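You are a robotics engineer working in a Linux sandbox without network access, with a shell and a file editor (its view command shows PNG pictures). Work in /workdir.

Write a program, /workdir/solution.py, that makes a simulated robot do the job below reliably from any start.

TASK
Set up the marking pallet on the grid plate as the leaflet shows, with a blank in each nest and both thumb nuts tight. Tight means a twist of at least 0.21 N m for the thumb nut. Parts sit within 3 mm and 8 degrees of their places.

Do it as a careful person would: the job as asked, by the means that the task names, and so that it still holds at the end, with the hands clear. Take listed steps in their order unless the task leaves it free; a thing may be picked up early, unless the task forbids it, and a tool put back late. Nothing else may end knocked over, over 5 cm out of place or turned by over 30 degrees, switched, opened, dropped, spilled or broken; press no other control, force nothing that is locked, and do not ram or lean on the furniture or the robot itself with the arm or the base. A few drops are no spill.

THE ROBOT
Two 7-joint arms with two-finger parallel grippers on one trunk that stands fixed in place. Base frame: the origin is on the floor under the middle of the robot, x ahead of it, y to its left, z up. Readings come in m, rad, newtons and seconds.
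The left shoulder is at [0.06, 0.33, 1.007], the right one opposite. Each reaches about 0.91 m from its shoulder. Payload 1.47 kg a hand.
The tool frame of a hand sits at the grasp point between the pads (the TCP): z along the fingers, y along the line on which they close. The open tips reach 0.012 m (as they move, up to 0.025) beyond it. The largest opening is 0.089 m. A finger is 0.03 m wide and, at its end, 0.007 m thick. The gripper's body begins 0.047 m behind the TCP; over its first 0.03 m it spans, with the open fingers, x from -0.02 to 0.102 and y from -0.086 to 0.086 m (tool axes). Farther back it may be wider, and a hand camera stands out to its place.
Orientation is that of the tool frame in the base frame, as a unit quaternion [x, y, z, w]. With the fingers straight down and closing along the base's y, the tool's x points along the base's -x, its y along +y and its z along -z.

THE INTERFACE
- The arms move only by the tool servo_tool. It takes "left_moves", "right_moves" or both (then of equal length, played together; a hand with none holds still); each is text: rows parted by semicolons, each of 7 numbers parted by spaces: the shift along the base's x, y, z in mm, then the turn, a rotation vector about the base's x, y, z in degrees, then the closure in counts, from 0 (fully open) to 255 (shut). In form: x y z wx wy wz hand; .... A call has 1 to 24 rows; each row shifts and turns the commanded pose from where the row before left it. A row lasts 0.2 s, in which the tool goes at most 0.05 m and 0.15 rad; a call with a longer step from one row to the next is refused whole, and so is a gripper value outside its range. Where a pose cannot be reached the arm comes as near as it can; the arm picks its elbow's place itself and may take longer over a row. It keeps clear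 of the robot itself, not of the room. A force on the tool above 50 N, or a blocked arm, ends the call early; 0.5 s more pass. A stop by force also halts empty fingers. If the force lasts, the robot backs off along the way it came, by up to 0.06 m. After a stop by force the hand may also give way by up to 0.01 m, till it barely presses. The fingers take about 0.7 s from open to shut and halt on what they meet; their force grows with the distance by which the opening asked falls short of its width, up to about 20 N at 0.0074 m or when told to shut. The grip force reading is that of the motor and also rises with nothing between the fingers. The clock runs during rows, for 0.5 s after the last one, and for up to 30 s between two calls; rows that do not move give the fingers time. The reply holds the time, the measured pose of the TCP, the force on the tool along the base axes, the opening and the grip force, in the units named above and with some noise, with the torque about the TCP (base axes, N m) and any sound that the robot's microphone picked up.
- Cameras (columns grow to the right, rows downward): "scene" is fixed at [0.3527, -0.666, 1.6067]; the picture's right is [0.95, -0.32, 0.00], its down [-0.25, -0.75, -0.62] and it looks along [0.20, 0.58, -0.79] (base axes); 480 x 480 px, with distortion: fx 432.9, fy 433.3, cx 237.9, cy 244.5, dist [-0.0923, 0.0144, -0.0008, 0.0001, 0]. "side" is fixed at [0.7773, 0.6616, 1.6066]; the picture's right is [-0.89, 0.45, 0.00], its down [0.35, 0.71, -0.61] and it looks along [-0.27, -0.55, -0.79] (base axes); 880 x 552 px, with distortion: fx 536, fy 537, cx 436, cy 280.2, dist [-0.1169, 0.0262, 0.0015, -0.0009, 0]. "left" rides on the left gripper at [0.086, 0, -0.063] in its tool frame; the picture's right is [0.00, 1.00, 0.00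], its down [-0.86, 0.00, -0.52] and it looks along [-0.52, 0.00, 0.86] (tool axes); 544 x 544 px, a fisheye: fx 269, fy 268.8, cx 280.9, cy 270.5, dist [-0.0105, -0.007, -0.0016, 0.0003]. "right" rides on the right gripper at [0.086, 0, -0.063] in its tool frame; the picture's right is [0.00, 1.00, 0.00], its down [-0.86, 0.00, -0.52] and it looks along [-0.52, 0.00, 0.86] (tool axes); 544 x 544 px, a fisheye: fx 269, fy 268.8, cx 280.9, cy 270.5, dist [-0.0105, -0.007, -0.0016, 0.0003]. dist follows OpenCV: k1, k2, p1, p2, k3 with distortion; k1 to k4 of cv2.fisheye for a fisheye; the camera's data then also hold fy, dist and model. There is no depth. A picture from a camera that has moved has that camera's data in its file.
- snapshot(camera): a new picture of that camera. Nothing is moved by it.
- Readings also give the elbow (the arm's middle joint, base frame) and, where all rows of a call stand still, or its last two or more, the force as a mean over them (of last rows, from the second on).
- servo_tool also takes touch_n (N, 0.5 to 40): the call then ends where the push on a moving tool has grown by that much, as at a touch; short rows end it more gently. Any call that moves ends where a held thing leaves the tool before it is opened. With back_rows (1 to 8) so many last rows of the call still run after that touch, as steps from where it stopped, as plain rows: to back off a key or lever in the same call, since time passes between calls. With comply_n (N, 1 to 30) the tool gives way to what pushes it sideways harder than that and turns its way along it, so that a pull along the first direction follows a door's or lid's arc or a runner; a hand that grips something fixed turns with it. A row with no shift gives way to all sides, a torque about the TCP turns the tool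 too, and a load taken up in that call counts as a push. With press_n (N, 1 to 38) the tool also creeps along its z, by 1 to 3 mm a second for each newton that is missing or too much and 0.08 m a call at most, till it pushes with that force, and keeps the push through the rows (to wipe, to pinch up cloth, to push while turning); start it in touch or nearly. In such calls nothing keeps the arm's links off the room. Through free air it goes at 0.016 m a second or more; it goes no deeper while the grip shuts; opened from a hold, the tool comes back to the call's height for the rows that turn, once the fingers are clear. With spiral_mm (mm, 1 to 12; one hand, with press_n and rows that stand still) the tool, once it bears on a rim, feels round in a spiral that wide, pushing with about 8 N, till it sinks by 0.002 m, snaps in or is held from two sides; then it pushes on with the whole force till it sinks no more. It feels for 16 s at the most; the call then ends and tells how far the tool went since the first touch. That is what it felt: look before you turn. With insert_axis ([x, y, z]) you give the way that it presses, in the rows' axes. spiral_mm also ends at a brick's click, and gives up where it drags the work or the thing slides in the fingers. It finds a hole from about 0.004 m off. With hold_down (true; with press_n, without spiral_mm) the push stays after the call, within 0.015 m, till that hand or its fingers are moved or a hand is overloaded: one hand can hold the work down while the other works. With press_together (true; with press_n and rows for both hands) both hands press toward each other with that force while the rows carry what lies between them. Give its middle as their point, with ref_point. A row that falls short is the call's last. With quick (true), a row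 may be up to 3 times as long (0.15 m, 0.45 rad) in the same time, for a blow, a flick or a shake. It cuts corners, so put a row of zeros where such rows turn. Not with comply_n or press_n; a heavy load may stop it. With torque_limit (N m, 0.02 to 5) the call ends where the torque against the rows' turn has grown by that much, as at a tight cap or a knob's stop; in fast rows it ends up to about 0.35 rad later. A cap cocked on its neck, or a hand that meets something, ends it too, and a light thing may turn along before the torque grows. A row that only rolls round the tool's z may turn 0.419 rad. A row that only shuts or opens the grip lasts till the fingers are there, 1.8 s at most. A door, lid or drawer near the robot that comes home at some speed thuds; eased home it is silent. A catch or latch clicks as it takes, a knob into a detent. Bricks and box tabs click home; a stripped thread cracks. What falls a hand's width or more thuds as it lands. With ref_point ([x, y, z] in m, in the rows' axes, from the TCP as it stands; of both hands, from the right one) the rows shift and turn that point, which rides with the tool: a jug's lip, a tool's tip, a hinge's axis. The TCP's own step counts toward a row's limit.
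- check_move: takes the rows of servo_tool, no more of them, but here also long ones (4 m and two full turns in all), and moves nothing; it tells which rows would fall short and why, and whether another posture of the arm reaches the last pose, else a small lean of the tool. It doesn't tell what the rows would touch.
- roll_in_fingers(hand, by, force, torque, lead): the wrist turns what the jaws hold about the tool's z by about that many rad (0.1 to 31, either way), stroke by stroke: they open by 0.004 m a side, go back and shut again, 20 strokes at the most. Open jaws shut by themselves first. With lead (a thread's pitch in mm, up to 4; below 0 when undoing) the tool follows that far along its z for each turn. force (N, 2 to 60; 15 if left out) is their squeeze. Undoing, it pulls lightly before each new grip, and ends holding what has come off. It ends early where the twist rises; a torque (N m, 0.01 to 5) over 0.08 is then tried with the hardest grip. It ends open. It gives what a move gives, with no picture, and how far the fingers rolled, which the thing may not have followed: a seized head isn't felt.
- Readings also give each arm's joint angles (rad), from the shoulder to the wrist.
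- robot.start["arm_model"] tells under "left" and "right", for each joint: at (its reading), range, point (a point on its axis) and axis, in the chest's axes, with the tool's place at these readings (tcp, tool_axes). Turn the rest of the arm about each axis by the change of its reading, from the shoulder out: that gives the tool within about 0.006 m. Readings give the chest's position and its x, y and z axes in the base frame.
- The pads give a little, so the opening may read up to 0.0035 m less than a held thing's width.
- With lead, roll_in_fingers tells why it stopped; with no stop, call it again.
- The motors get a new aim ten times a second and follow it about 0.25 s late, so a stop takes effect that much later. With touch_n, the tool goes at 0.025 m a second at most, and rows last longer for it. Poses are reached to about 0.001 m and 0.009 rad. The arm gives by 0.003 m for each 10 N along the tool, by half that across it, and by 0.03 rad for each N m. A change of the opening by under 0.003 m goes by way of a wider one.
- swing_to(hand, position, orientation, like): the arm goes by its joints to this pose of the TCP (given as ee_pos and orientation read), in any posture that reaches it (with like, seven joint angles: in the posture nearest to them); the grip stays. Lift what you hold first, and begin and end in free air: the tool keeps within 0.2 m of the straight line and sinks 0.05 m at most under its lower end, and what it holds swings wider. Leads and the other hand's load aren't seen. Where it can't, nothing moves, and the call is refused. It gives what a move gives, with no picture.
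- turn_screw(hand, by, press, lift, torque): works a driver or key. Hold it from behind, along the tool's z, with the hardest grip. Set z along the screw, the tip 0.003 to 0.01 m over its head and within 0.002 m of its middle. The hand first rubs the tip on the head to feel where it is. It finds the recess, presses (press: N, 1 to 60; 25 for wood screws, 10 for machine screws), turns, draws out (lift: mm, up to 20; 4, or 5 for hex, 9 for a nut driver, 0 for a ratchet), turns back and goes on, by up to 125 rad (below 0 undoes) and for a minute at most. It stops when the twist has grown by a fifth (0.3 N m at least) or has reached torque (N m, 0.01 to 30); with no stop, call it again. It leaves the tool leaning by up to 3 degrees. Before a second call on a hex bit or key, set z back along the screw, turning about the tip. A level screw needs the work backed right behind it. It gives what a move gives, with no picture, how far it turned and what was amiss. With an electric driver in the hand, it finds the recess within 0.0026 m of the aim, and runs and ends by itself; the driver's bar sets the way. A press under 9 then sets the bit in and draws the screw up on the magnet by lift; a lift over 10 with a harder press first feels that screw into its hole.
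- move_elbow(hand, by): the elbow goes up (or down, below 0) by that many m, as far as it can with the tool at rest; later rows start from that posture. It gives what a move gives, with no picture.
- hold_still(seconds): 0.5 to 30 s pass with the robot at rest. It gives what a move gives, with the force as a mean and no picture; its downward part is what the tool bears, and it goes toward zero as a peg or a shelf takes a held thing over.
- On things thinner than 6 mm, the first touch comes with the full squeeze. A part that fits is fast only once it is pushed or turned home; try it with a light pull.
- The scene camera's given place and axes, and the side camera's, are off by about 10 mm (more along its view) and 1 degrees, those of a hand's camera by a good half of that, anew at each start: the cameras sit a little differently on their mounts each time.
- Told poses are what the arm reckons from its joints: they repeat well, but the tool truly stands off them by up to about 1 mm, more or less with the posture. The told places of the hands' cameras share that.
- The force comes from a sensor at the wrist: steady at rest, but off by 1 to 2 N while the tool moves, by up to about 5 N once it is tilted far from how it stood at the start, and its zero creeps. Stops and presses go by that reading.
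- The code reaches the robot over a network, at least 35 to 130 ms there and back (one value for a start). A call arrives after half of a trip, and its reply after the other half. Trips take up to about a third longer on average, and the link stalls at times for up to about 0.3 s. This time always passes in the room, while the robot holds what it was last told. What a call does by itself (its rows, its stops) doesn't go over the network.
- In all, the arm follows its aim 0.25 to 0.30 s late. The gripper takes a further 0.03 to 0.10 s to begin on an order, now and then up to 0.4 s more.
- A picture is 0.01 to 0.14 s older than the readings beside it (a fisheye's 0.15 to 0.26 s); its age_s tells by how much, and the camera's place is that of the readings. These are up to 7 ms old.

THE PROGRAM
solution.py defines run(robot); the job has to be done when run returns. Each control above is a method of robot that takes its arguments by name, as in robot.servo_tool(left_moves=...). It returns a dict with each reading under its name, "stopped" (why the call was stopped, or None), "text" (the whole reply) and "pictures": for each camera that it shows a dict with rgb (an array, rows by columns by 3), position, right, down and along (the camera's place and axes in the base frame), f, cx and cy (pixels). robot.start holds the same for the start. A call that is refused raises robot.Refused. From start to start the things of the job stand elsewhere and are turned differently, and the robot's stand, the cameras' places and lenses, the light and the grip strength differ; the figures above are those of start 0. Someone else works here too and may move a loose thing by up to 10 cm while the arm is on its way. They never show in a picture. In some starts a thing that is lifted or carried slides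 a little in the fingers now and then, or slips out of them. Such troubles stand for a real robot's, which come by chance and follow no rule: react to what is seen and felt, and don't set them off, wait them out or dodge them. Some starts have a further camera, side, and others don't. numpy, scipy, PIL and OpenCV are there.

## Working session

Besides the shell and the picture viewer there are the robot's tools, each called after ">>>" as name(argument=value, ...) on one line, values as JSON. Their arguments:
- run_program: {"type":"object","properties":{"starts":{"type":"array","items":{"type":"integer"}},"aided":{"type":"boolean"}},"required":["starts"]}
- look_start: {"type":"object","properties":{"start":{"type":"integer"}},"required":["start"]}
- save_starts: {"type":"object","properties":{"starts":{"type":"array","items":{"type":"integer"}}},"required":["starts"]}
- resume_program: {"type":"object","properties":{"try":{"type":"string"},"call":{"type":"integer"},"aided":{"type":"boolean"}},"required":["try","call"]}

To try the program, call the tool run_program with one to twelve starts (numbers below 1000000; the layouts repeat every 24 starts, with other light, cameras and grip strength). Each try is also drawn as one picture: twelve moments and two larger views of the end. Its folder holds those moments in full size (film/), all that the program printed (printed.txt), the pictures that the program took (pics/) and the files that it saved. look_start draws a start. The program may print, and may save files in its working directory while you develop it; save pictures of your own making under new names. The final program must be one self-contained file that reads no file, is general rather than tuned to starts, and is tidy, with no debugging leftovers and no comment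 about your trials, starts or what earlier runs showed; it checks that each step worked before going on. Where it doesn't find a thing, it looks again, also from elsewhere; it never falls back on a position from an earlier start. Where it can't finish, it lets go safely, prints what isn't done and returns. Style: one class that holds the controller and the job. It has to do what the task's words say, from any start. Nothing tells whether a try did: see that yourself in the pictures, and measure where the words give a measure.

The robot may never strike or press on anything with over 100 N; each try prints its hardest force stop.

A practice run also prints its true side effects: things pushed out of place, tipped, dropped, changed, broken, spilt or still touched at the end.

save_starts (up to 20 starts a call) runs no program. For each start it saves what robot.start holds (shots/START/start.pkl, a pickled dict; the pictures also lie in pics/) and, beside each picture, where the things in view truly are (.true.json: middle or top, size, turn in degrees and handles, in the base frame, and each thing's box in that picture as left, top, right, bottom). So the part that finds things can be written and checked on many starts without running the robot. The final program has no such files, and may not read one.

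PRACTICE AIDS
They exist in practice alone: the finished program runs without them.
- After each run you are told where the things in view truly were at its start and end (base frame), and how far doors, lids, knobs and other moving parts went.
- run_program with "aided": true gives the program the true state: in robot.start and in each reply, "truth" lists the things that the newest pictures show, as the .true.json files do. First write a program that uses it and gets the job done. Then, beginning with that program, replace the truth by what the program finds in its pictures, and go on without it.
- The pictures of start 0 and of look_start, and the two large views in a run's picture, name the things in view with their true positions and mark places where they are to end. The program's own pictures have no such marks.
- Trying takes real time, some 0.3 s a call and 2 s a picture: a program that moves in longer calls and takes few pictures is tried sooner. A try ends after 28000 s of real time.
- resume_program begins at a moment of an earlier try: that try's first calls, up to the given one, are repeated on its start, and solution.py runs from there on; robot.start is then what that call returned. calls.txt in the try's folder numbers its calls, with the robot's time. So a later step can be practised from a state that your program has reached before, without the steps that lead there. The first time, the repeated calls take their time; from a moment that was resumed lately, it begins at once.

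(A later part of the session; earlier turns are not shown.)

```bash
cd /workdir; cat src/a_head.py src/b_const.py src/class.py src/c_vision.py
```

```text
"""Set up the marking pallet on the grid plate as its leaflet shows.

Lengths are in metres and angles in radians.  Poses are 4x4 matrices.  A part's frame has its
origin in the middle of its foot and z up.  The plate's frame has its origin in the middle of its
top, x to the right and y to the back as seen from the side with the yellow stripe.
"""
from types import SimpleNamespace as Record

import cv2
import numpy as np
from scipy import ndimage
from scipy.optimize import least_squares
from scipy.spatial import ConvexHull
from scipy.spatial.transform import Rotation

MM = 0.001
DEG = np.pi / 180
UP = np.array([0.0, 0.0, 1.0])
HANDS = ("right", "left")
SIDE = {"right": -1, "left": 1}


def pose(position=(0, 0, 0), yaw=0.0, turn=None):
    """A pose from a position and either a yaw or a rotation vector."""
    result = np.eye(4)
    result[:3, :3] = Rotation.from_rotvec(UP * yaw if turn is None else turn).as_matrix()
    result[:3, 3] = position
    return result


def tool_pose(position, yaw, tilt):
    """The hand's pose with its camera toward yaw and its fingers leaning that way by tilt."""
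    out = np.array([np.cos(yaw), np.sin(yaw), 0.0])
    x, z = out * np.cos(tilt) + UP * np.sin(tilt), out * np.sin(tilt) - UP * np.cos(tilt)
    result = pose(position)
    result[:3, :3] = np.column_stack([x, np.cross(z, x), z])
    return result


def apply(transform, points):
    return np.asarray(points) @ transform[:3, :3].T + transform[:3, 3]


def inverse(transform):
    return np.linalg.inv(transform)


def yaw_of(transform):
    return np.arctan2(transform[1, 0] - transform[0, 1], transform[0, 0] + transform[1, 1])


def wrap(angle, period=2 * np.pi):
    return (angle + period / 2) % period - period / 2


def norm(vectors):
    return np.linalg.norm(vectors, axis=-1)


def ring(diameter, z, at=(0, 0), sides=32):
    """The corners of a level regular polygon, from millimetres."""
    angles = (np.arange(sides) + 0.5) * 2 * np.pi / sides
    return MM * np.column_stack([at[0] + diameter / 2 * np.cos(angles),
                                 at[1] + diameter / 2 * np.sin(angles), np.full(sides, z)])


def rectangle(length, width, z, at=(0, 0)):
    """The corners of a level rectangle, from millimetres."""
    return MM * np.array([(at[0] + i * length / 2, at[1] + j * width / 2, z)
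                          for i, j in ((1, 1), (-1, 1), (-1, -1), (1, -1))])


def solid(*outlines):
    """The convex body round some outlines: its corners and its faces' planes."""
    corners = np.vstack(outlines)
    planes = ConvexHull(corners).equations
    _, distinct = np.unique(planes.round(5), axis=0, return_index=True)
    middle = (corners.min(0) + corners.max(0)) / 2
    return Record(corners=corners, planes=planes[distinct], middle=middle, radius=norm(corners - middle).max())


def cylinder(diameter, low, high, bevel=0.0, at=(0, 0), sides=32):
    narrow = diameter - 2 * bevel
    return solid(ring(narrow, low, at, sides), ring(diameter, low + bevel, at, sides),
                 ring(diameter, high - bevel, at, sides), ring(narrow, high, at, sides))


def box(length, width, low, high, at=(0, 0)):
    return solid(rectangle(length, width, low, at), rectangle(length, width, high, at))


def skin(body, spacing):
    """A convex body's corners and points about so far apart on the lines between them."""
    corners = body.corners
    shares = np.linspace(0, 1, int(norm(np.ptp(corners, axis=0)) / spacing) + 2)[:, None, None, None]
    points = (corners[:, None] * shares + corners[None] * (1 - shares)).reshape(-1, 3)
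    depth = (points @ body.planes[:, :3].T + body.planes[:, 3]).max(1)
    points = np.vstack([corners, points[depth > -1e-6]])
    _, distinct = np.unique(np.round(points / spacing), axis=0, return_index=True)
    return points[np.union1d(distinct, np.arange(len(corners)))]


def kind(solids, marks=(), period=0.0, colour=None, grips=(), two_sided=True, falls=()):
    """A sort of part.

    solids and marks give its look.  period is its symmetry about z, 0 if it is round.  colour
    bounds its brightness, red over green and green over blue, as logarithms against the bench.
    Each grip is the jaws' direction in degrees, the width, and half the length and the heights of
    the face that they hold.  A two-sided part is the same upside down; falls are the other ways
    it may come to lie, as rotation vectors in degrees.
    """
    corners = np.vstack([body.corners for body in solids])
    return Record(solids=solids, marks=marks, period=period, colour=colour, grips=grips, two_sided=two_sided,
                  attitudes=[pose(turn=DEG * np.array(turn)) for turn in ((0, 0, 0), *falls)], corners=corners,
                  height=corners[:, 2].max(), radius=norm(corners[:, :2]).max(),
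                  middle=UP * corners[:, 2].max() / 2)


def nest(pocket, colour):
    return kind([box(50, 104, 0, 14)], [ring(11, 14, (0, -40)), ring(11, 14, (0, 40)), pocket], np.pi, colour,
                [(0, 50, 52, 0, 14)], False, [(90, 0, 0), (180, 0, 0)])


# The hand camera's nominal place in the tool frame; its columns are right, down and along.
CAMERA_MOUNT = np.array([[0, -0.85608, -0.51683, 0.0862], [1, 0, 0, 0],
                         [0, -0.51683, 0.85608, -0.0632], [0, 0, 0, 1]])
BENCH = 0.74
PLATE_TOP = BENCH + 0.020
HOLES = [(25 * i, 40 * j) for i in range(-5, 6) for j in (-1, 0, 1) if j or abs(i) < 5]
STUDS = [(-125, 0), (125, 0)]

GREY = ((-3, 3), (-0.12, 0.12), (-0.15, 0.12))
DARK = ((-4, -0.5), (-0.1, 0.12), (-0.15, 0.12))
BLUE = ((-3, 1), (-2, -0.2), (-2, -0.22))
ON_ITS_SIDE = [(90, 0, 0)]
KINDS = {
    "plate": kind([box(290, 124, -16, 0)] + [cylinder(8, 0, 41, 1, at, 12) for at in STUDS],
                  [ring(10.4, 0, at, 16) for at in HOLES], np.pi),
    "leaflet": kind([solid(rectangle(0, 420, 0), rectangle(0, 420, 0, (150, 0)), rectangle(0, 420, 275, (150, 0)))]),
    "pin": kind([cylinder(10, 0, 30, 1.5, sides=24)], colour=GREY, grips=[(0, 10, 0, 1.5, 28.5)], falls=ON_ITS_SIDE),
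    "spacer": kind([cylinder(20, 0, 27.5)], [ring(9, 27.5)], colour=BLUE, grips=[(0, 20, 0, 0, 27)], falls=ON_ITS_SIDE),
    "target": kind([cylinder(20, 13, 27, 0.7), cylinder(10, 0, 13, 1.0)], [ring(15, 27), ring(6, 27)],
                   colour=((-3, 1), (0.28, 1.0), (0.15, 1.0)), grips=[(0, 20, 0, 14, 26)], two_sided=False,
                   falls=[(90, 0, 0), (180, 0, 0)]),
    "nut": kind([cylinder(28, 0, 14, 1.0)], [ring(8, 14)], colour=DARK, grips=[(0, 27.5, 2, 1, 13)], falls=ON_ITS_SIDE),
    "round nest": nest(ring(37, 14), ((-1, 1), (0.04, 0.16), (0.08, 0.3))),
    "oblong nest": nest(rectangle(29, 45, 14), ((0.1, 2), (-0.03, 0.07), (-0.04, 0.07))),
    "hexagon nest": nest(ring(38.1, 14, sides=6), DARK),
    "round blank": kind([cylinder(36, 0, 20, 0.7)], colour=((-3, 1), (0.55, 3), (-0.25, 0.15)),
                        grips=[(0, 36, 0, 1, 19)], falls=ON_ITS_SIDE),
    "oblong blank": kind([box(28, 44, 0, 20)], (), np.pi, BLUE, [(0, 28, 22, 0, 20), (90, 44, 14, 0, 20)],
                         falls=[(90, 0, 0), (0, 90, 0)]),
    "hexagon blank": kind([cylinder(36.95, 0, 20, 0.7, sides=6)], (), np.pi / 3, ((-3, 1), (0.08, 0.38), (0.42, 2)),
                          [(0, 32, 9, 1, 19), (90, 37, 0, 1, 19)], falls=[(0, 90, 0)]),
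    "mask": kind([box(284, 44, 0, 6)] + [box(120, 3, 6, 18, (0, y)) for y in (-20.5, 20.5)],
                 [ring(9, 6, at) for at in STUDS] + [rectangle(20, 22, 6, (x, 0)) for x in (-75, 0, 75)], np.pi,
                 ((-3, 1), (-1.5, -0.18), (0.12, 1)), [(90, 44, 60, 0, 18)], False),
}

IMAGE_CIRCLE = 284
FAINT_EDGE = 0.025
EDGE_NOISE = 0.8
FEWEST_HOLES = 16
WIDE_REACH = (8, 6, 4, 3, 2, 1.5)
# The part of the bench that the job takes up: x from, x to, y from, y to.
WORK_AREA = (0.2, 1.0, -0.62, 0.72)

# The arm: shoulder to wrist at full stretch (less a margin), and the wrist's place behind the TCP.
STRETCH = 0.642
WRIST_BACK, WRIST_ASIDE = 0.2468, 0.076
FULL_OPENING = 0.0889
FARTHEST_LOOK = 0.5
class PalletJob:
    """Finds the parts with the hand cameras and builds the pallet with both arms."""

    def __init__(self, robot):
        self.robot = robot
        self.now = robot.start
        chest, axes = np.array(self.now["chest position"]), np.array(self.now["chest axes"])
        self.shoulder = {hand: chest + self.now["arm_model"][hand]["point"][0] @ axes for hand in HANDS}
        self.mount = {hand: CAMERA_MOUNT for hand in HANDS}
        self.closure = {hand: 0 for hand in HANDS}
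        self.hand_shapes = {}

    # ------------------------------------------------------------------ pictures and outlines

    def make_view(self, hand, picture):
        """A hand camera's picture together with the tool's pose at that moment."""
        tool = pose(self.now[hand + "_ee_pos"])
        axes = np.column_stack([picture[name] for name in ("right", "down", "along")])
        tool[:3, :3] = Rotation.from_matrix(axes @ CAMERA_MOUNT[:3, :3].T).as_matrix()
        image = cv2.GaussianBlur(picture["rgb"].astype(np.float32), (0, 0), 0.6)
        return Record(hand=hand, tool=tool, image=image, tints=None, grain=None, opening=self.now[hand + "_opening"],
                      focal=np.array([picture["f"], picture["fy"]]), dist=picture["dist"],
                      centre=np.array([picture["cx"], picture["cy"]]))

    def camera(self, view):
        return view.tool @ self.mount[view.hand]

    def project(self, view, points):
        """The pixels of points of the base frame in a fisheye view."""
        seen = apply(inverse(self.camera(view)), points)
        radius = np.hypot(seen[..., 0], seen[..., 1]) + 1e-9
        angle = np.arctan2(radius, seen[..., 2])
        bent = angle * np.polyval([*view.dist[::-1], 1.0], np.minimum(angle, 1.3) ** 2)
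        return seen[..., :2] * (bent / radius)[..., None] * view.focal + view.centre

    @staticmethod
    def sample(image, pixels):
        count = pixels.size // 2
        rows = np.zeros((count // 256 + 1, 256, 2), np.float32)
        rows.reshape(-1, 2)[:count] = pixels.reshape(-1, 2)
        values = cv2.remap(image, rows, None, cv2.INTER_LINEAR).reshape(-1, *image.shape[2:])
        return values[:count].reshape(pixels.shape[:-1] + image.shape[2:])

    def in_frame(self, view, points):
        pixels = self.project(view, points)
        inside = (pixels > 8).all(-1) & (pixels < np.array(view.image.shape[1::-1]) - 9).all(-1)
        return inside & (norm(pixels - view.centre) < IMAGE_CIRCLE)

    @staticmethod
    def hidden(eye, points, body, margin=0.0):
        """Which of the points a convex body hides from the eye, all in the body's frame."""
        normals, offsets = body.planes[:, :3], body.planes[:, 3]
        at_eye = normals @ eye + offsets - margin * np.hypot(normals[:, 0], normals[:, 1])
        rays = points - eye
        rate = rays @ normals.T
        crossing = -at_eye / np.where(np.abs(rate) < 1e-12, 1e-12, rate)
        enter = np.where(rate <= -1e-12, crossing, 0.0).max(1)
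        leave = np.where(rate > -1e-12, crossing, np.inf).min(1)
        return enter < np.minimum(leave, 1 - 1.5 * MM / norm(rays))

    def visible(self, view, points, others=()):
        """Which of the points are in the picture, not behind the hand or one of the others."""
        eye = self.camera(view)[:3, 3]
        seen = self.in_frame(view, points)
        rays = (points - eye) / norm(points - eye)[:, None]
        blockers = [(view.tool, self.hand_shape(view.opening).solids)]
        for place, bodies in blockers + [(part.pose, KINDS[part.kind].solids) for part in others]:
            back = inverse(place)
            for body in bodies:
                toward = apply(place, body.middle) - eye
                near = seen & (np.abs(rays @ toward) ** 2 > toward @ toward - (body.radius + 3 * MM) ** 2)
                if near.any():
                    seen[near] = ~self.hidden(apply(back, eye), apply(back, points[near]), body, 1.2 * MM)
        return seen

    def outline(self, view, name, place, others=(), spacing=2.0):
        """Visible points on a part's silhouette and marks, with their tangents, in its frame."""
        shape = KINDS[name]
        to_camera = inverse(self.camera(view)) @ place
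        eye = inverse(to_camera)[:3, 3]
        toward = np.linalg.svd([shape.middle - eye])[2][::-1]
        toward[2] *= np.sign(toward[2] @ (shape.middle - eye))
        loops = []
        for body in shape.solids:
            rays = (body.corners - eye) @ toward.T
            flat = (rays[:, :2] / np.maximum(rays[:, 2:], MM)).astype(np.float32)
            loops.append(body.corners[cv2.convexHull(flat, returnPoints=False)[:, 0]])
        loops += [mark for mark in shape.marks if eye[2] > mark[0, 2] + 0.2 * norm(eye)]
        points, tangents, numbers = [], [], []
        for number, corners in enumerate(loops):
            closed = np.vstack([corners, corners[:1]])
            run = np.concatenate([[0], np.cumsum(norm(np.diff(apply(to_camera, closed) / norm(closed - eye)[:, None], axis=0)))])
            count = max(8, int(run[-1] * view.focal[0] / spacing))
            stations = (np.arange(count) + 0.5) * run[-1] / count
            on_loop = np.column_stack([np.interp(stations, run, closed[:, axis]) for axis in range(3)])
            along = np.roll(on_loop, -1, 0) - np.roll(on_loop, 1, 0)
            points.append(on_loop)
            tangents.append(along / norm(along)[:, None])
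            numbers.append(np.full(count, number))
        points, tangents, numbers = np.vstack(points), np.vstack(tangents), np.concatenate(numbers)
        seen = self.visible(view, apply(place, points), others)
        for number, body in enumerate(shape.solids):
            seen &= (numbers == number) | ~self.hidden(eye, points, body)
        return Record(view=view, points=points[seen], tangents=tangents[seen], loops=numbers[seen], share=seen.mean())

    def across(self, line, place):
        """An outline's pixels and the directions across it in the picture."""
        pixels = self.project(line.view, apply(place, line.points))
        ahead = self.project(line.view, apply(place, line.points + 1e-4 * line.tangents)) - pixels
        return pixels, ahead[:, ::-1] * (1, -1) / (norm(ahead)[:, None] + 1e-12)

    def contrast(self, line, pixels, normals, offsets):
        """The relative contrast across an outline at these offsets, evened out along it."""
        profiles = self.sample(line.view.image, pixels[:, None] + offsets[:, None] * normals[:, None])
        joined = (norm(np.diff(pixels, axis=0)) < 5) & (np.diff(line.loops) == 0)
        for _ in range(3):
            flow = np.diff(profiles, axis=0) * joined[:, None, None] / 3
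            profiles[:-1] += flow
            profiles[1:] -= flow
        slope = norm(np.gradient(profiles, offsets, axis=1)) / np.sqrt(3)
        return slope / (profiles.mean((1, 2))[:, None] + 12)

    def find_edges(self, line, place, reach):
        """For each point of an outline: the likeliest edge's pixel, its direction and weight."""
        pixels, normals = self.across(line, place)
        offsets = np.arange(-np.ceil(reach) - 1.5, np.ceil(reach) + 1.6, 0.5)
        strength = self.contrast(line, pixels, normals, offsets)
        inner = strength[:, 1:-1]
        peaks = (inner >= strength[:, :-2]) & (inner > strength[:, 2:])
        merit = peaks * np.sqrt(inner) * np.exp(-0.5 * (offsets[1:-1] / reach) ** 2)
        rows, best = np.arange(len(pixels)), merit.argmax(1) + 1
        before, peak, after = (strength[rows, best + step] for step in (-1, 0, 1))
        shift = offsets[best] + 0.25 * np.clip((before - after) / np.minimum(before - 2 * peak + after, -1e-9), -1, 1)
        weight = (merit.max(1) > 0) * peak ** 2 / (peak ** 2 + FAINT_EDGE ** 2)
        return pixels + shift[:, None] * normals, normals, weight, shift

    def fit(self, views, name, place, spread, others=(), reaches=(4, 3, 2, 1.5), axes=np.eye(3), pivot=(0, 0, 0)):
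        """Move a part's pose until its outlines lie on the edges in the views."""
        spread = np.array(spread, float)
        free = np.flatnonzero(spread)
        frame = pose(apply(place, pivot))
        frame[:3, :3] = axes
        start = inverse(frame) @ place

        def moved(change):
            return frame @ pose(change[:3], turn=change[3:]) @ start

        change, support, count, information = np.zeros(6), 0.0, 0, np.eye(len(free))
        for reach in reaches:
            lines = [self.outline(view, name, moved(change), others) for view in views]
            lines = [line for line in lines if len(line.points) > 7]
            if not lines:
                break
            edges = [self.find_edges(line, moved(change), reach) for line in lines]
            weight = np.concatenate([edge[2] for edge in edges])

            def misfit(change):
                trial = moved(change)
                return np.concatenate([((self.project(line.view, apply(trial, line.points)) - edge[0]) * edge[1]).sum(1)
                                       for line, edge in zip(lines, edges)])

            error = misfit(change)
            slopes = np.column_stack([(misfit(change + 1e-6 * np.eye(6)[i]) - error) / 1e-6 for i in free]) * spread[free]
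            step = np.zeros(len(free))
            for _ in range(6):
                trust = weight / (1 + ((error + slopes @ step) / (0.35 * reach)) ** 2) ** 2 / EDGE_NOISE ** 2
                information = slopes.T @ (trust[:, None] * slopes) + np.eye(len(free))
                step = -np.linalg.solve(information, slopes.T @ (trust * error) + change[free] / spread[free])
            change[free] += step * spread[free]
            support, count = np.mean(weight * np.exp(-0.5 * ((error + slopes @ step) / 0.8) ** 2)), len(error)
        doubt = np.zeros(6)
        doubt[free] = np.sqrt(np.diag(np.linalg.inv(information))) * spread[free]
        return Record(pose=moved(change), change=change, doubt=doubt, support=support, count=count)
```

```bash
cd /workdir; cat src/d_hand.py src/e_plate.py src/f_search.py
```

```text
    # ------------------------------------------------------------------ the hand's own shape

    @staticmethod
    def tip_length(opening):
        """How far the finger tips reach beyond the TCP; the fingers swing on 55 mm links."""
        return np.sqrt(0.055 ** 2 - (opening / 2 - 0.009) ** 2) - 0.030

    def hand_shape(self, opening):
        """The hand in the tool frame: what its camera can see of it, and points all over it."""
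        width = round(opening / MM)
        if width not in self.hand_shapes:
            half, tip = width / 2, self.tip_length(width * MM) / MM
            fingers, knuckles = [], []
            for side in (-1, 1):
                fingers += [box(31, 7, tip - 16, tip, (0, side * (half + 3.5))),
                            box(31, 11.5, tip - 42, tip - 14.5, (0, side * (half + 5.75)))]
                knuckles += [solid(rectangle(32, 15, tip - 38, (0, side * (half + 7.5))),
                                   rectangle(34, 44, tip - 76, (0, side * (half + 22))),
                                   rectangle(30, 48, -85, (0, side * 24)))]
            body = solid(rectangle(48, 98, -45), rectangle(76, 92, -150))
            rest = [box(90, 90, -250, -150), box(30, 34, -116, -75, (-46, 0)), box(42, 32, -100, -56, (93, 0))]
            points = [skin(part, 4 * MM) for part in fingers] + [skin(part, 8 * MM) for part in knuckles]
            points += [skin(part, 14 * MM) for part in [body] + rest]
            self.hand_shapes[width] = Record(solids=fingers + knuckles + [body], points=np.vstack(points),
                                             tips=np.vstack([part.corners for part in fingers[::2]]))
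        return self.hand_shapes[width]

    # ------------------------------------------------------------------ the plate and the cameras

    def spot_plate(self, view):
        """The bare plate's pose from the grid of dark holes in one view, or None."""
        eye, ticks = self.camera(view)[:3, 3], np.arange(-0.4, 0.4, MM)
        x, y = np.meshgrid(eye[0] + ticks, eye[1] + ticks)
        grey = self.sample(view.image, self.project(view, np.dstack([x, y, np.full(x.shape, PLATE_TOP)]))).mean(2)
        around = cv2.morphologyEx(grey, cv2.MORPH_CLOSE, cv2.getStructuringElement(cv2.MORPH_ELLIPSE, (19, 19)))
        _, _, sizes, middles = cv2.connectedComponentsWithStats((grey < 0.6 * around).astype(np.uint8))
        round_spots = (sizes[:, 4] > 30) & (sizes[:, 2:4].max(1) < 18) & (sizes[:, 4] > 0.5 * sizes[:, 2:4].max(1) ** 2)
        holes = (middles[round_spots] * MM + ticks[0]) @ (1, 1j)
        grid = MM * np.array(HOLES) @ (1, 1j)
        best, best_count = None, FEWEST_HOLES - 1
        for first, second in np.argwhere(np.triu(np.abs(np.abs(holes[:, None] - holes) - 0.077) < 0.015)):
            unit = (holes[second] - holes[first]) / 0.075
            local = (holes - holes[first]) / unit
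            local = local[np.hypot(wrap(local.real, 0.025), wrap(local.imag, 0.04)) < 3.5 * MM]
            if len(local) > best_count:
                counts = (np.abs(local[:, None] + grid[:, None, None] - grid).min(2) < 3.5 * MM).sum(1)
                if counts.max() > best_count:
                    best, best_count = (holes[first] - grid[counts.argmax()] * unit, unit), counts.max()
        if best is None:
            return None
        middle, unit = best
        guess = pose(eye + np.array([middle.real, middle.imag, PLATE_TOP - eye[2]]) / abs(unit), np.angle(unit))
        fits = [self.fit([view], "plate", guess @ pose((0.025 * columns, 0, 0)), [0.01] * 3 + [0.03] * 3, reaches=WIDE_REACH)
                for columns in ((0,) if best_count > 28 else (-1, 0, 1))]
        best = max(fits, key=lambda fit: fit.support)
        return best if best.support > 0.6 else None

    def calibrate(self, sightings):
        """Correct the cameras' mounts so that all sightings agree on one level plate."""
        corners = rectangle(250, 80, 0)

        def unpack(values):
            mounts = {hand: CAMERA_MOUNT @ pose(values[6 * i:6 * i + 3], turn=values[6 * i + 3:6 * i + 6])
                      for i, hand in enumerate(HANDS)}
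            return mounts, pose(values[12:15], values[15])

        def misfit(values):
            mounts, plate = unpack(values)
            errors = [values[:12] / np.tile([0.006, 0.006, 0.012] + [0.015] * 3, 2), (values[14:15] - PLATE_TOP) / (0.3 * MM)]
            for view, in_camera in sightings:
                seen = view.tool @ mounts[view.hand] @ in_camera
                half_turns = np.round((yaw_of(seen) - yaw_of(plate)) / np.pi)
                error = apply(seen, corners) - apply(plate @ pose(yaw=np.pi * half_turns), corners)
                error /= 0.4 * MM * max(1.0, norm(in_camera[:3, 3]) / 0.18) ** 2
                errors += [error.mean(0), (error - error.mean(0)).ravel()]
            return np.concatenate(errors)

        view, in_camera = min(sightings, key=lambda sighting: norm(sighting[1][:3, 3]))
        first = self.camera(view) @ in_camera
        result = least_squares(misfit, [0] * 12 + [*first[:3, 3], yaw_of(first)], x_scale=MM, loss="cauchy", f_scale=3)
        self.mount, plate = unpack(result.x)
        return plate

    def stripe_evidence(self, views, plate):
        """Above 0 if the yellow stripe is on the plate's front, below 0 if it is on its back."""
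        evidence = 0.0
        for sign in (1, -1):
            points = apply(plate, [(x, -0.0635 * sign, -0.008) for x in np.linspace(-0.05, 0.05, 21)])
            for view in views:
                seen = self.visible(view, points, [Record(kind="plate", pose=plate)])
                if seen.sum() > 5:
                    pixels = self.project(view, points[seen])
                    height = norm(self.project(view, points[seen] + 0.008 * UP) - pixels).mean()
                    yellow = np.median(self.sample(self.tints(view), pixels) @ (0, 0.5, 1))
                    evidence += sign * np.clip(height - 1.5, 0, 4) * np.clip((yellow - 0.3) / 0.25, -1, 1)
        return evidence

    # ------------------------------------------------------------------ finding things

    def tints(self, view):
        """The view's brightness, red over green and green over blue, as logarithms against the bench."""
        if view.tints is None:
            logs = np.log(view.image + 4) @ np.float32([[1 / 3, 1, 0], [1 / 3, -1, 1], [1 / 3, 0, -1]])
            spots = np.mgrid[0.3:0.9:0.01, -0.55:0.55:0.01, BENCH:1:1].reshape(3, -1).T
            spots = spots[self.visible(view, spots)]
            colours = self.sample(logs, self.project(view, spots))
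            weights = norm(spots - self.camera(view)[:3, 3]) ** -1.0
            alike = np.exp(-norm((colours[::7, None] - colours) / (0.2, 0.04, 0.04)) ** 2) * weights
            commonest = alike[alike.sum(1).argmax()]
            view.tints = logs - np.float32(commonest @ colours / commonest.sum())
        return view.tints

    def grain(self, view):
        """Per pixel: how plainly an edge runs there, and the cosine and sine of twice its normal."""
        if view.grain is None:
            down, right = np.gradient(self.tints(view) * np.float32([1, 0.5, 0.5]), axis=(0, 1))
            tensor = np.stack([right ** 2 + down ** 2, right ** 2 - down ** 2, 2 * right * down], 2).sum(3)
            tensor = cv2.GaussianBlur(tensor, (0, 0), 0.8)
            view.grain = tensor / (tensor[..., :1] + FAINT_EDGE ** 2)
        return view.grain

    @staticmethod
    def has_colour(tints, colour):
        low, high = np.transpose(colour)
        return ((tints > low) & (tints < high)).all(-1).astype(np.float32)

    def seeds(self, views, name, area, floor, others):
        """Places on a level where the views show something like this kind of part, best first."""
        shape, cell = KINDS[name], 4 * MM
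        grid = np.mgrid[area[0]:area[1]:cell, area[2]:area[3]:cell]
        points = np.column_stack([*grid.reshape(2, -1), np.full(grid[0].size, floor + min(0.7 * shape.height, 0.016))])
        total, weights = np.zeros(len(points)), np.full(len(points), 1e-3)
        for view in views:
            appeal = self.has_colour(self.tints(view), shape.colour)
            if name == "pin":
                appeal = cv2.erode(appeal, np.ones((5, 5))) * self.grain(view)[..., 0]
            distance = norm(points - self.camera(view)[:3, 3])
            seen = distance < FARTHEST_LOOK
            seen[seen] = self.visible(view, points[seen], others)
            total[seen] += self.sample(cv2.blur(appeal, (3, 3)), self.project(view, points[seen])) / distance[seen] ** 2
            weights[seen] += 1 / distance[seen] ** 2
        appeal, size = (total / weights).reshape(grid[0].shape), max(0.5 * shape.radius, 4 * MM) / cell
        appeal = ndimage.gaussian_filter(appeal, size) - 0.7 * ndimage.gaussian_filter(appeal, 3 * size)
        peaks = np.flatnonzero((appeal == ndimage.maximum_filter(appeal, int(2 * size) + 3)) & (appeal > 0.04))
        return points[peaks[np.argsort(-appeal.flat[peaks])]]

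    def best_views(self, views, point, others, count=3):
        """The nearest views that show a place well."""
        probes = point + 0.012 * np.array([(0, 0, 0), (1, 1, 0), (1, -1, 0), (-1, 1, 0), (-1, -1, 0)])
        distances = [norm(point - self.camera(view)[:3, 3]) / (self.visible(view, probes, others).mean() ** 2 + 1e-6)
                     for view in views]
        limit = min(FARTHEST_LOOK, 2 * min(distances))
        return [views[index] for index in np.argsort(distances)[:count] if distances[index] < limit]

    def likeness(self, views, name, place, others=(), shifts=np.zeros((1, 3)), spacing=2.0):
        """From 0 to 1, how well the views show the part at a pose, for each of some shifts of it."""
        shape, total, count = KINDS[name], np.zeros(len(shifts)), 10.0
        for view in views:
            line = self.outline(view, name, place, others, spacing)
            if len(line.points) < 6:
                continue
            pixels, normals = self.across(line, place)
            middle = apply(place, shape.middle)
            inward = normals * np.sign(((self.project(view, middle) - pixels) * normals).sum(1))[:, None]
            pixels = pixels + (self.project(view, middle + shifts) - self.project(view, middle))[:, None]
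            double = np.column_stack([normals[:, 0] ** 2 - normals[:, 1] ** 2, 2 * normals.prod(1)])
            merit = (self.sample(self.grain(view), pixels)[..., 1:] * double).sum(2)
            rim = line.loops == 0
            inside, outside = (self.has_colour(self.sample(self.tints(view), (pixels + step * inward)[:, rim]), shape.colour)
                               for step in (2.0, -4.0))
            if name == "pin":
                outside = self.sample(self.grain(view), (pixels - 6 * inward)[:, rim])[..., 0]
            colour = np.clip(inside.mean(1) / 0.6, 0, 1) * (1 - 0.7 * outside.mean(1))
            total += merit.sum(1) * (0.2 + 0.8 * colour)
            count += len(line.points) / np.sqrt(line.share)
        return total / count

    @staticmethod
    def resting(name, attitude, spot, yaw, floor):
        """The pose of a part that lies in some attitude with its middle over a spot."""
        turned = pose(yaw=yaw) @ attitude
        middle = apply(turned, KINDS[name].middle)
        return pose([*(spot[:2] - middle[:2]), floor - apply(turned, KINDS[name].corners)[:, 2].min()]) @ turned

    def refine(self, views, name, place, others, spread=4 * MM, reaches=(4, 3, 2, 1.5)):
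        """Fit a part that rests on something level, and judge the result."""
        shape = KINDS[name]
        turns = 0.06 if shape.period or abs(place[2, 2]) < 0.9 else 0
        place = self.fit(views, name, place, [spread, spread, 0, 0, 0, turns], others, reaches, pivot=shape.middle).pose
        return Record(kind=name, pose=place, merit=self.likeness(views, name, place, others)[0])

    def search(self, views, name, others, area=WORK_AREA, floor=BENCH, fallen=False, tries=8):
        """Everything that looks like this kind of part in an area, best first."""
        shape, found = KINDS[name], []
        span = max(0.012, 0.4 * shape.radius) if not fallen else max(0.02, 0.5 * shape.radius)
        step = max(1.5 * MM, span / 12)
        shifts = np.mgrid[-span:span:step, -span:span:step, 0:1].reshape(3, -1).T
        for seed in self.seeds(views, name, area, floor, others)[:tries]:
            near = [part for part in others if self.apart(part, seed) < 0.1 + shape.radius]
            chosen, guesses = self.best_views(views, seed, near), []
            for attitude in shape.attitudes if fallen else shape.attitudes[:1]:
                period = shape.period if abs(attitude[2, 2]) > 0.9 else np.pi * (1 if shape.two_sided else 2)
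                for yaw in np.arange(0, period + 1e-6, min(0.2, 0.006 / shape.radius)):
                    place = self.resting(name, attitude, seed, yaw, floor)
                    merits = self.likeness(chosen[:2], name, place, near, shifts, 4.0)
                    guesses.append((merits.max(), pose(shifts[merits.argmax()]) @ place))
            guesses = sorted(guesses, key=lambda guess: -guess[0])[:3]
            parts = [self.refine(chosen, name, place, near) for merit, place in guesses if merit > 0.08]
            found += sorted(parts, key=lambda part: -part.merit)[:1]
        found.sort(key=lambda part: -part.merit)
        return [part for index, part in enumerate(found)
                if all(self.apart(rival, apply(part.pose, shape.middle)) > 2 * MM for rival in found[:index])]

    @staticmethod
    def apart(part, point):
        """Roughly how far a point is from a part's surface."""
        local = apply(inverse(part.pose), point)
        return min((body.planes[:, :3] @ local + body.planes[:, 3]).max() for body in KINDS[part.kind].solids)

    def find_leaflet(self, views):
        """The leaning board with the leaflet, by its bright lower edge and sides."""
        slope = np.array([np.cos(57 * DEG), 0, np.sin(57 * DEG)])
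        border = [(0.008 * slope + (0, y, 0), slope) for y in np.linspace(-0.2, 0.2, 14)]
        border += [(up * slope + (0, side * 0.21, 0), (0, -side, 0)) for side in (-1, 1) for up in np.linspace(0.02, 0.2, 7)]
        edge, inward = (np.array(column) for column in zip(*border))
        places = np.mgrid[0.55:1.05:0.005, -0.3:0.4:0.005, BENCH:1:1].reshape(3, -1).T
        merit = np.zeros(len(places))
        for view in views:
            points = (places[:, None] + edge).reshape(-1, 3)
            bright = np.clip(self.tints(view) @ np.float32([1, 2, 2]), 0, 0.4)
            inside, outside = (self.sample(bright, self.project(view, points + np.tile(step * inward, (len(places), 1))))
                               for step in (0.006, -0.012))
            merit += ((inside - outside) * self.visible(view, points)).reshape(len(places), -1).sum(1)
        return Record(kind="leaflet", pose=pose(places[merit.argmax()]))
```

```bash
cd /workdir; cat src/h_motion.py src/rec.py build.py dev.py t9.py x/collect.py x/common.py
```

```text
    # ------------------------------------------------------------------ moving

    def call(self, control, **arguments):
        reply = getattr(self.robot, control)(**arguments)
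        if "left_ee_pos" in reply:
            self.now = reply
        return reply

    def tool(self, hand):
        return pose(self.now[hand + "_ee_pos"], turn=Rotation.from_quat(self.now[hand + "_orientation"]).as_rotvec())

    def snapshot(self, hand):
        return self.make_view(hand, self.call("snapshot", camera=hand)["pictures"][hand])

    def outward(self, hand, position):
        """The direction from the hand's shoulder to a place."""
        offset = np.asarray(position)[:2] - self.shoulder[hand][:2]
        return np.arctan2(offset[1], offset[0])

    def stretch(self, hand, tool):
        """How far from the shoulder the wrist has to be for this pose of the tool."""
        offset = tool[:3, 3] - WRIST_BACK * tool[:3, 2] - self.shoulder[hand]
        along = offset @ tool[:3, 2]
        return np.hypot(along, norm(offset - along * tool[:3, 2]) - WRIST_ASIDE)

    def stance(self, hand, tool):
        """A tool pose as distance, bearing and height from the shoulder, twist and tilt."""
        bearing = self.outward(hand, tool[:3, 3])
        yaw = np.arctan2(tool[0, 1], -tool[1, 1])
        return np.array([norm(tool[:2, 3] - self.shoulder[hand][:2]), bearing, tool[2, 3],
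                         wrap(yaw - bearing), np.arctan2(tool[2, 0], -tool[2, 2])])

    def from_stance(self, hand, stance):
        distance, bearing, height, twist, tilt = stance
        position = self.shoulder[hand][:2] + distance * np.array([np.cos(bearing), np.sin(bearing)])
        return tool_pose([*position, height], bearing + twist, tilt)

    def follow(self, hand, path, step=0.04, still=0, **options):
        """Lead the tool through some poses; True unless it was stopped or fell short."""
        rows, last = [], self.tool(hand)
        for goal in path:
            shift = goal[:3, 3] - last[:3, 3]
            turn = Rotation.from_matrix(goal[:3, :3] @ last[:3, :3].T).as_rotvec()
            count = int(np.ceil(max(norm(shift) / step, norm(turn) / 0.145, 1)))
            rows += [np.r_[shift / MM, turn / DEG] / count] * count
            last = goal
        rows += [np.zeros(6)] * still
        for first in range(0, len(rows), 24):
            text = "; ".join(" ".join(f"{value:.3f}" for value in row) + f" {self.closure[hand]}" for row in rows[first:first + 24])
            if self.call("servo_tool", **{hand + "_moves": text}, **options)["stopped"]:
                return False
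        return norm(self.tool(hand)[:3, 3] - last[:3, 3]) < 4 * MM

    def set_opening(self, hand, opening):
        """Choose the opening that the next rows ask for."""
        self.closure[hand] = int(np.clip(round(255 * (1 - opening / FULL_OPENING)), 0, 255))

    def sweep(self, hand, start, goal, inward=0.0, upward=0.0):
        """Poses on an arc round the shoulder, bowed inward and upward and kept within reach."""
        first, last = self.stance(hand, start), self.stance(hand, goal)
        change = last - first
        length = norm(goal[:3, 3] - start[:3, 3]) + 2.5 * (inward + upward)
        count = int(np.ceil(max(length / 0.036, np.hypot(change[1] + change[3], change[4]) / 0.135, 1)))
        path = []
        for share in np.arange(1, count) / count:
            stance = first + share * change + np.sin(np.pi * share) * np.array([-inward, 0, upward, 0, 0])
            stance[0] -= 1.1 * max(0.0, self.stretch(hand, self.from_stance(hand, stance)) - STRETCH)
            path.append(self.from_stance(hand, stance))
        return path + [goal]



class Recorder:
    def __init__(self, robot):
        import pickle, time
        self.robot, self.start, self.Refused = robot, robot.start, robot.Refused
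        self.f = open('log.pkl', 'wb'); self.pickle = pickle; self.t0 = time.time()
        self.put('start', {}, robot.start)
    def put(self, name, kw, r):
        import time
        r = dict(r); r['pictures'] = {k: {a: (cv2.imencode('.png', b)[1] if a == 'rgb' else b) for a, b in p.items()} for k, p in r.get('pictures', {}).items()}
        self.pickle.dump((name, kw, r, time.time() - self.t0), self.f); self.f.flush()
    def __getattr__(self, name):
        def f(**kw):
            r = getattr(self.robot, name)(**kw); self.put(name, kw, r); return r
        return f
import sys,glob
r=lambda n:open(f'/workdir/src/{n}.py').read()
parts=sorted(f.split('/')[-1][:-3] for f in glob.glob('/workdir/src/[c-q]_*.py'))
s=r('a_head')+r('b_const').rstrip('\n')+'\n\n\n'+r('class')+''.join(r(p) for p in parts).rstrip('\n')+'\n'
if len(sys.argv)>1: s+=r('rec')+open(sys.argv[1]).read()
else: s+='\n\ndef run(robot):\n    PalletJob(robot).run()\n'
open('/workdir/solution.py','w').write(s); compile(s,'solution.py','exec'); print(len(s.split('\n')),'lines')
import sys; sys.path.insert(0,'/workdir')
from geo import readlog, grid, save, truth, glob
import numpy as np, cv2
np.set_printoptions(suppress=True,precision=2,linewidth=170)
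def source(parts,init=''):
    r=lambda n:open(f'/workdir/src/{n}.py').read()
    return r('a_head')+r('b_const')+'\nclass PalletJob:\n'+init+''.join(r(p) for p in parts)
INIT='''
    def __init__(self):
        self.mount={h:CAMERA_MOUNT.copy() for h in HANDS}; self.hand_shapes={}
'''
exec(source(sorted(f.split('/')[-1][:-3] for f in glob.glob('/workdir/src/[c-g]_*.py')),INIT),globals())
def views_of(d,J):
    V=[]
    for n,kw,r,t in readlog(d):
        if 'left_ee_pos' in r: J.now=r
        if n=='snapshot' and kw['camera'] in HANDS:
            v=J.make_view(kw['camera'],r['pictures'][kw['camera']]); v.raw=r['pictures'][kw['camera']]; v.t=J.now['time_s']; V.append(v)
    return V
def draw(J,v,items,scale=2,gain=None,crop=None,others=()):
    im=v.image*(gain or 120/np.median(v.image[100:400,100:440]))
    im=cv2.resize(np.clip(im,0,255).astype(np.uint8),None,fx=scale,fy=scale,interpolation=cv2.INTER_CUBIC)
    allp=[]
    for name,T in items:
        l=J.outline(v,name,T,others,spacing=max(1.5,5/scale))
        px=(J.project(v,apply(T,l.points))+0.5)*scale-0.5; allp.append(px)
        for p in px: cv2.circle(im,(int(p[0]*8),int(p[1]*8)),5,(255,0,255),-1,cv2.LINE_AA,3)
    if crop:
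        px=np.vstack(allp); c=((px.min(0)+px.max(0))/2) if len(px) else (272*scale,272*scale)
        im=cv2.getRectSubPix(im,(crop,crop),(int(c[0])+.5,int(c[1])+.5))
    return im
def draw_hand(J,v,im,scale):
    for b in J.hand_shape(v.opening).solids:
        C=b.corners; H=ConvexHull(C)
        for a in range(len(C)):
            for c in range(a):
                on=(np.abs(C[[a,c]]@b.planes[:,:3].T+b.planes[:,3])<1e-6).all(0).sum()
                if on>=2:
                    px=(J.project(v,apply(v.tool,np.linspace(C[a],C[c],12)))+.5)*scale-.5
                    cv2.polylines(im,[(px*8).astype(np.int32)],False,(255,255,0),1,cv2.LINE_AA,3)
import pickle
def load(s,start=True):
    d=f'runs/007_start{s}'; J=PalletJob(); V=views_of(d,J); J.mount,P=pickle.load(open(d+'/cal.pkl','rb'))
    J.now=readlog(d)[0][2]; S=[J.make_view(h,J.now['pictures'][h]) for h in HANDS]
    return J,V+S,P
def show(v,gain=None): return np.clip(v.image*(gain or 120/np.median(v.image[100:400,100:440])),0,255).astype(np.uint8)
NAMES={'locating pin':'pin','camera target':'target','cylinder cap':'round blank','spool cover':'oblong blank','gland blank':'hexagon blank','marking mask':'mask','grid plate':'plate','mask spacer':'spacer'}
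def parts_of(s):
    return [Record(kind=NAMES.get(t['name'],t['name']),pose=pose([*t['centre'][:2],0.76 if t['name']=='grid plate' else 0.74],t['yaw']*DEG)) for t in truth(s)]
ALL=(0,1,3,5,7,8,10,11,13,15,19,22)
from dev import *
import time
CNT={'mask':1,'round nest':1,'oblong nest':1,'hexagon nest':1,'round blank':1,'oblong blank':1,'hexagon blank':1,'target':2,'spacer':2,'nut':2,'pin':6}
for s in map(int,sys.argv[1:]):
    J,V,P=load(s); T=parts_of(s); t=time.time()
    B=J.find_leaflet(V[16:]+[V[0],V[4]]); out=f'{s} B{B.pose[:2,3]} {time.time()-t:.0f}s '
    known=[Record(kind='plate',pose=P),B]
    for n,c in CNT.items():
        F=J.search(V,n,known,tries=60 if n=='pin' else 3+4*c); out+=f'| {n[0]+n.split()[-1][:2]} '
        for f in F[:c+1]:
            d=min([norm(f.pose[:2,3]-q.pose[:2,3]) for q in T if q.kind==n]+[9])
            out+=f'{f.merit*100:.0f}'+('' if d<.0025 else '?' if d==9 else f'({d*1000:.0f})' if d<.02 else 'x')+' '
        known+=F[:c]
    print(out,f'{time.time()-t:.0f}s'); pickle.dump([vars(k) for k in known],open(f'runs/007_start{s}/known.pkl','wb'))


def run(robot):
    J=PalletJob(Recorder(robot))
    def go(h,T):
        ok=J.follow(h,J.sweep(h,J.tool(h),T),still=2)
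        if not ok: print('SHORT',h,T[:3,3],J.tool(h)[:3,3],J.now['stopped'])
    def at(h,x,y,z,twist,tilt): return tool_pose([x,y,z],J.outward(h,[x,y])+twist*DEG,tilt*DEG)
    park=lambda h: at(h,0.42,SIDE[h]*0.56,0.98,0,0)
    V=[]
    for h,yo,yi in (('right',-0.36,-0.10),('left',0.44,0.16)):
        J.set_opening(h,0)
        for x,y,z,t in ((0.46,yi,0.91,8),(0.66,yi,0.89,38),(0.68,yo,0.89,38),(0.48,yo,0.91,8)):
            go(h,at(h,x,y,z,0,t)); V.append(J.snapshot(h))
        go(h,park(h))
    S=[J.spot_plate(v,0.76) for v in V]; P,n=max(S,key=lambda s:s[1]); print([int(s[1]) for s in S],P[:3,3],yaw_of(P)/DEG)
    holes=apply(P,np.c_[MM*np.array(HOLES),np.zeros(31)])
    for h in HANDS[::-1]:
        J.set_opening(h,1)
        for tw,t in ((100,0),(0,0),(0,35),(-100,0)):
            best=None
            for dx in np.arange(-0.16,0.05,0.02):
                for dy in np.arange(-0.16,0.161,0.02):
                    T=at(h,P[0,3]+dx,P[1,3]+dy,0.86,tw*SIDE[h],t)
                    if J.stretch(h,T)>0.62 or J.stance(h,T)[0]<0.4+t/200: continue
                    v=Record(**{**vars(V[0]),'hand':h,'tool':T,'opening':FULL_OPENING})
                    seen=J.visible(v,holes); sc=(1/norm(holes[seen]-J.camera(v)[:3,3])).sum()
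                    if best is None or sc>best[0]: best=sc,T
            go(h,best[1]); J.snapshot(h)
        go(h,park(h))

import pickle
np.set_printoptions(suppress=True,precision=2,linewidth=170)
class X(PalletJob):
    def go(J,h,T,still=2):
        ok=J.follow(h,J.sweep(h,J.tool(h),T),still=still)
        if not ok: print('SHORT',h,T[:3,3],J.tool(h)[:3,3],J.now['stopped'])
    def say(J,h,tag):
        n=J.now; print(f"{tag:14s} t{n['time_s']:.1f} p{np.array(n[h+'_ee_pos'])*1000} F{np.array(n[h+'_wrist_force'])} M{np.array(n[h+'_wrist_torque'])} o{n[h+'_opening']*1000:.1f} g{n[h+'_grip_force']} ",'|'.join(l for l in n['text'].split('\n') if not l.startswith(('left_','right_','time_s','chest','left joints','right joints'))).replace('the force on the tool changed by as much as was asked','TOUCH').replace("; the commanded pose now lies on the row's line, as far along as the tool got",'')[:400])
    def park(J,h): J.go(h,tool_pose([0.42,SIDE[h]*0.56,0.98],J.outward(h,[0.42,SIDE[h]*0.56]),0))
    def yaw_for(J,h,xy,want,period):
        o=J.outward(h,xy); return o+wrap(want-o,period)
    def pick(J,h,name,T,tip,width,yaw=None,offset=(0,0)):
        yaw=J.outward(h,T[:2,3]) if yaw is None else yaw
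        J.set_opening(h,width+0.016)
        out=np.array([np.cos(yaw),np.sin(yaw),0])
        J.go(h,tool_pose([*(T[:3,3]-0.03*out)[:2],0.86],yaw,0),0)
        J.go(h,tool_pose([*(T[:3,3]-0.03*out)[:2],0.82],yaw,0))
        v=J.snapshot(h); f=J.fit([v],name,T,[.004,.004,0,0,0,.05 if KINDS[name].period else 0],reaches=(8,6,4,3,2,1.5))
        print(name,'fit',f.change*1000,round(f.support,2)); yaw+=f.change[5]; T=f.pose
        G=tool_pose(apply(T,[*offset,tip+J.tip_length(width)]),yaw,0)
        J.follow(h,[pose([0,0,.035])@G,G],step=0.02,still=1); J.say(h,'down')
        J.closure[h]=255; J.follow(h,[],still=4); J.say(h,'shut'); held=inverse(J.tool(h))@T; held[1,3]=0
        J.follow(h,[pose([0,0,.09])@G],step=0.02,still=3); J.say(h,'lifted'); J.snapshot(h)
        return held
    def over(J,h,name,held,local,gap):
        goal=J.P@local
        if not KINDS[name].period: 
            goal=goal@pose(yaw=J.want-np.arctan2((goal@inverse(held))[1,0],(goal@inverse(held))[0,0])); local=inverse(J.P)@goal
        T=goal@inverse(held); J.go(h,pose([0,0,0.89-T[2,3]])@T,0); J.go(h,pose([0,0,gap+0.01])@T)
        v=J.snapshot(h); inhand=Record(kind=name,pose=v.tool@held)
        f=J.fit([v],'plate',J.P,[.002,.002,.001,0,0,.01],J.placed+[inhand]); print('plate',f.change*1000,round(f.support,2),f.count)
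        g=J.fit([v],name,v.tool@held,[.002,.001,0,0,0.05,0],axes=v.tool[:3,:3]); print('held',g.change*1000,round(g.support,2),g.count)
        T=f.pose@local@inverse(held); J.follow(h,[pose([0,0,gap])@T],still=3); J.say(h,'over')
        J.placed.append(Record(kind=name,pose=J.P@local))
        return T
    def push(J,h,T,extra=0.006,touch=6):
        J.follow(h,[pose([0,0,-extra])@T],step=0.002,touch_n=touch); J.say(h,'touch'); print('   above goal',(J.tool(h)[:3,3]-T[:3,3])*1000)
        for k in range(4):
            J.follow(h,[],still=4,press_n=10); J.say(h,'press');print('   above goal',(J.tool(h)[:3,3]-T[:3,3])*1000)
            if J.now[h+'_wrist_force'][2]>7: break
    def leave(J,h,width):
        J.set_opening(h,width+0.007); J.follow(h,[],still=3); J.say(h,'opened')
        T=J.tool(h); J.follow(h,[pose([0,0,0.03])@T],step=0.01); J.say(h,'left'); J.follow(h,[pose([0,0,0.88-T[2,3]])@T],still=1)
```

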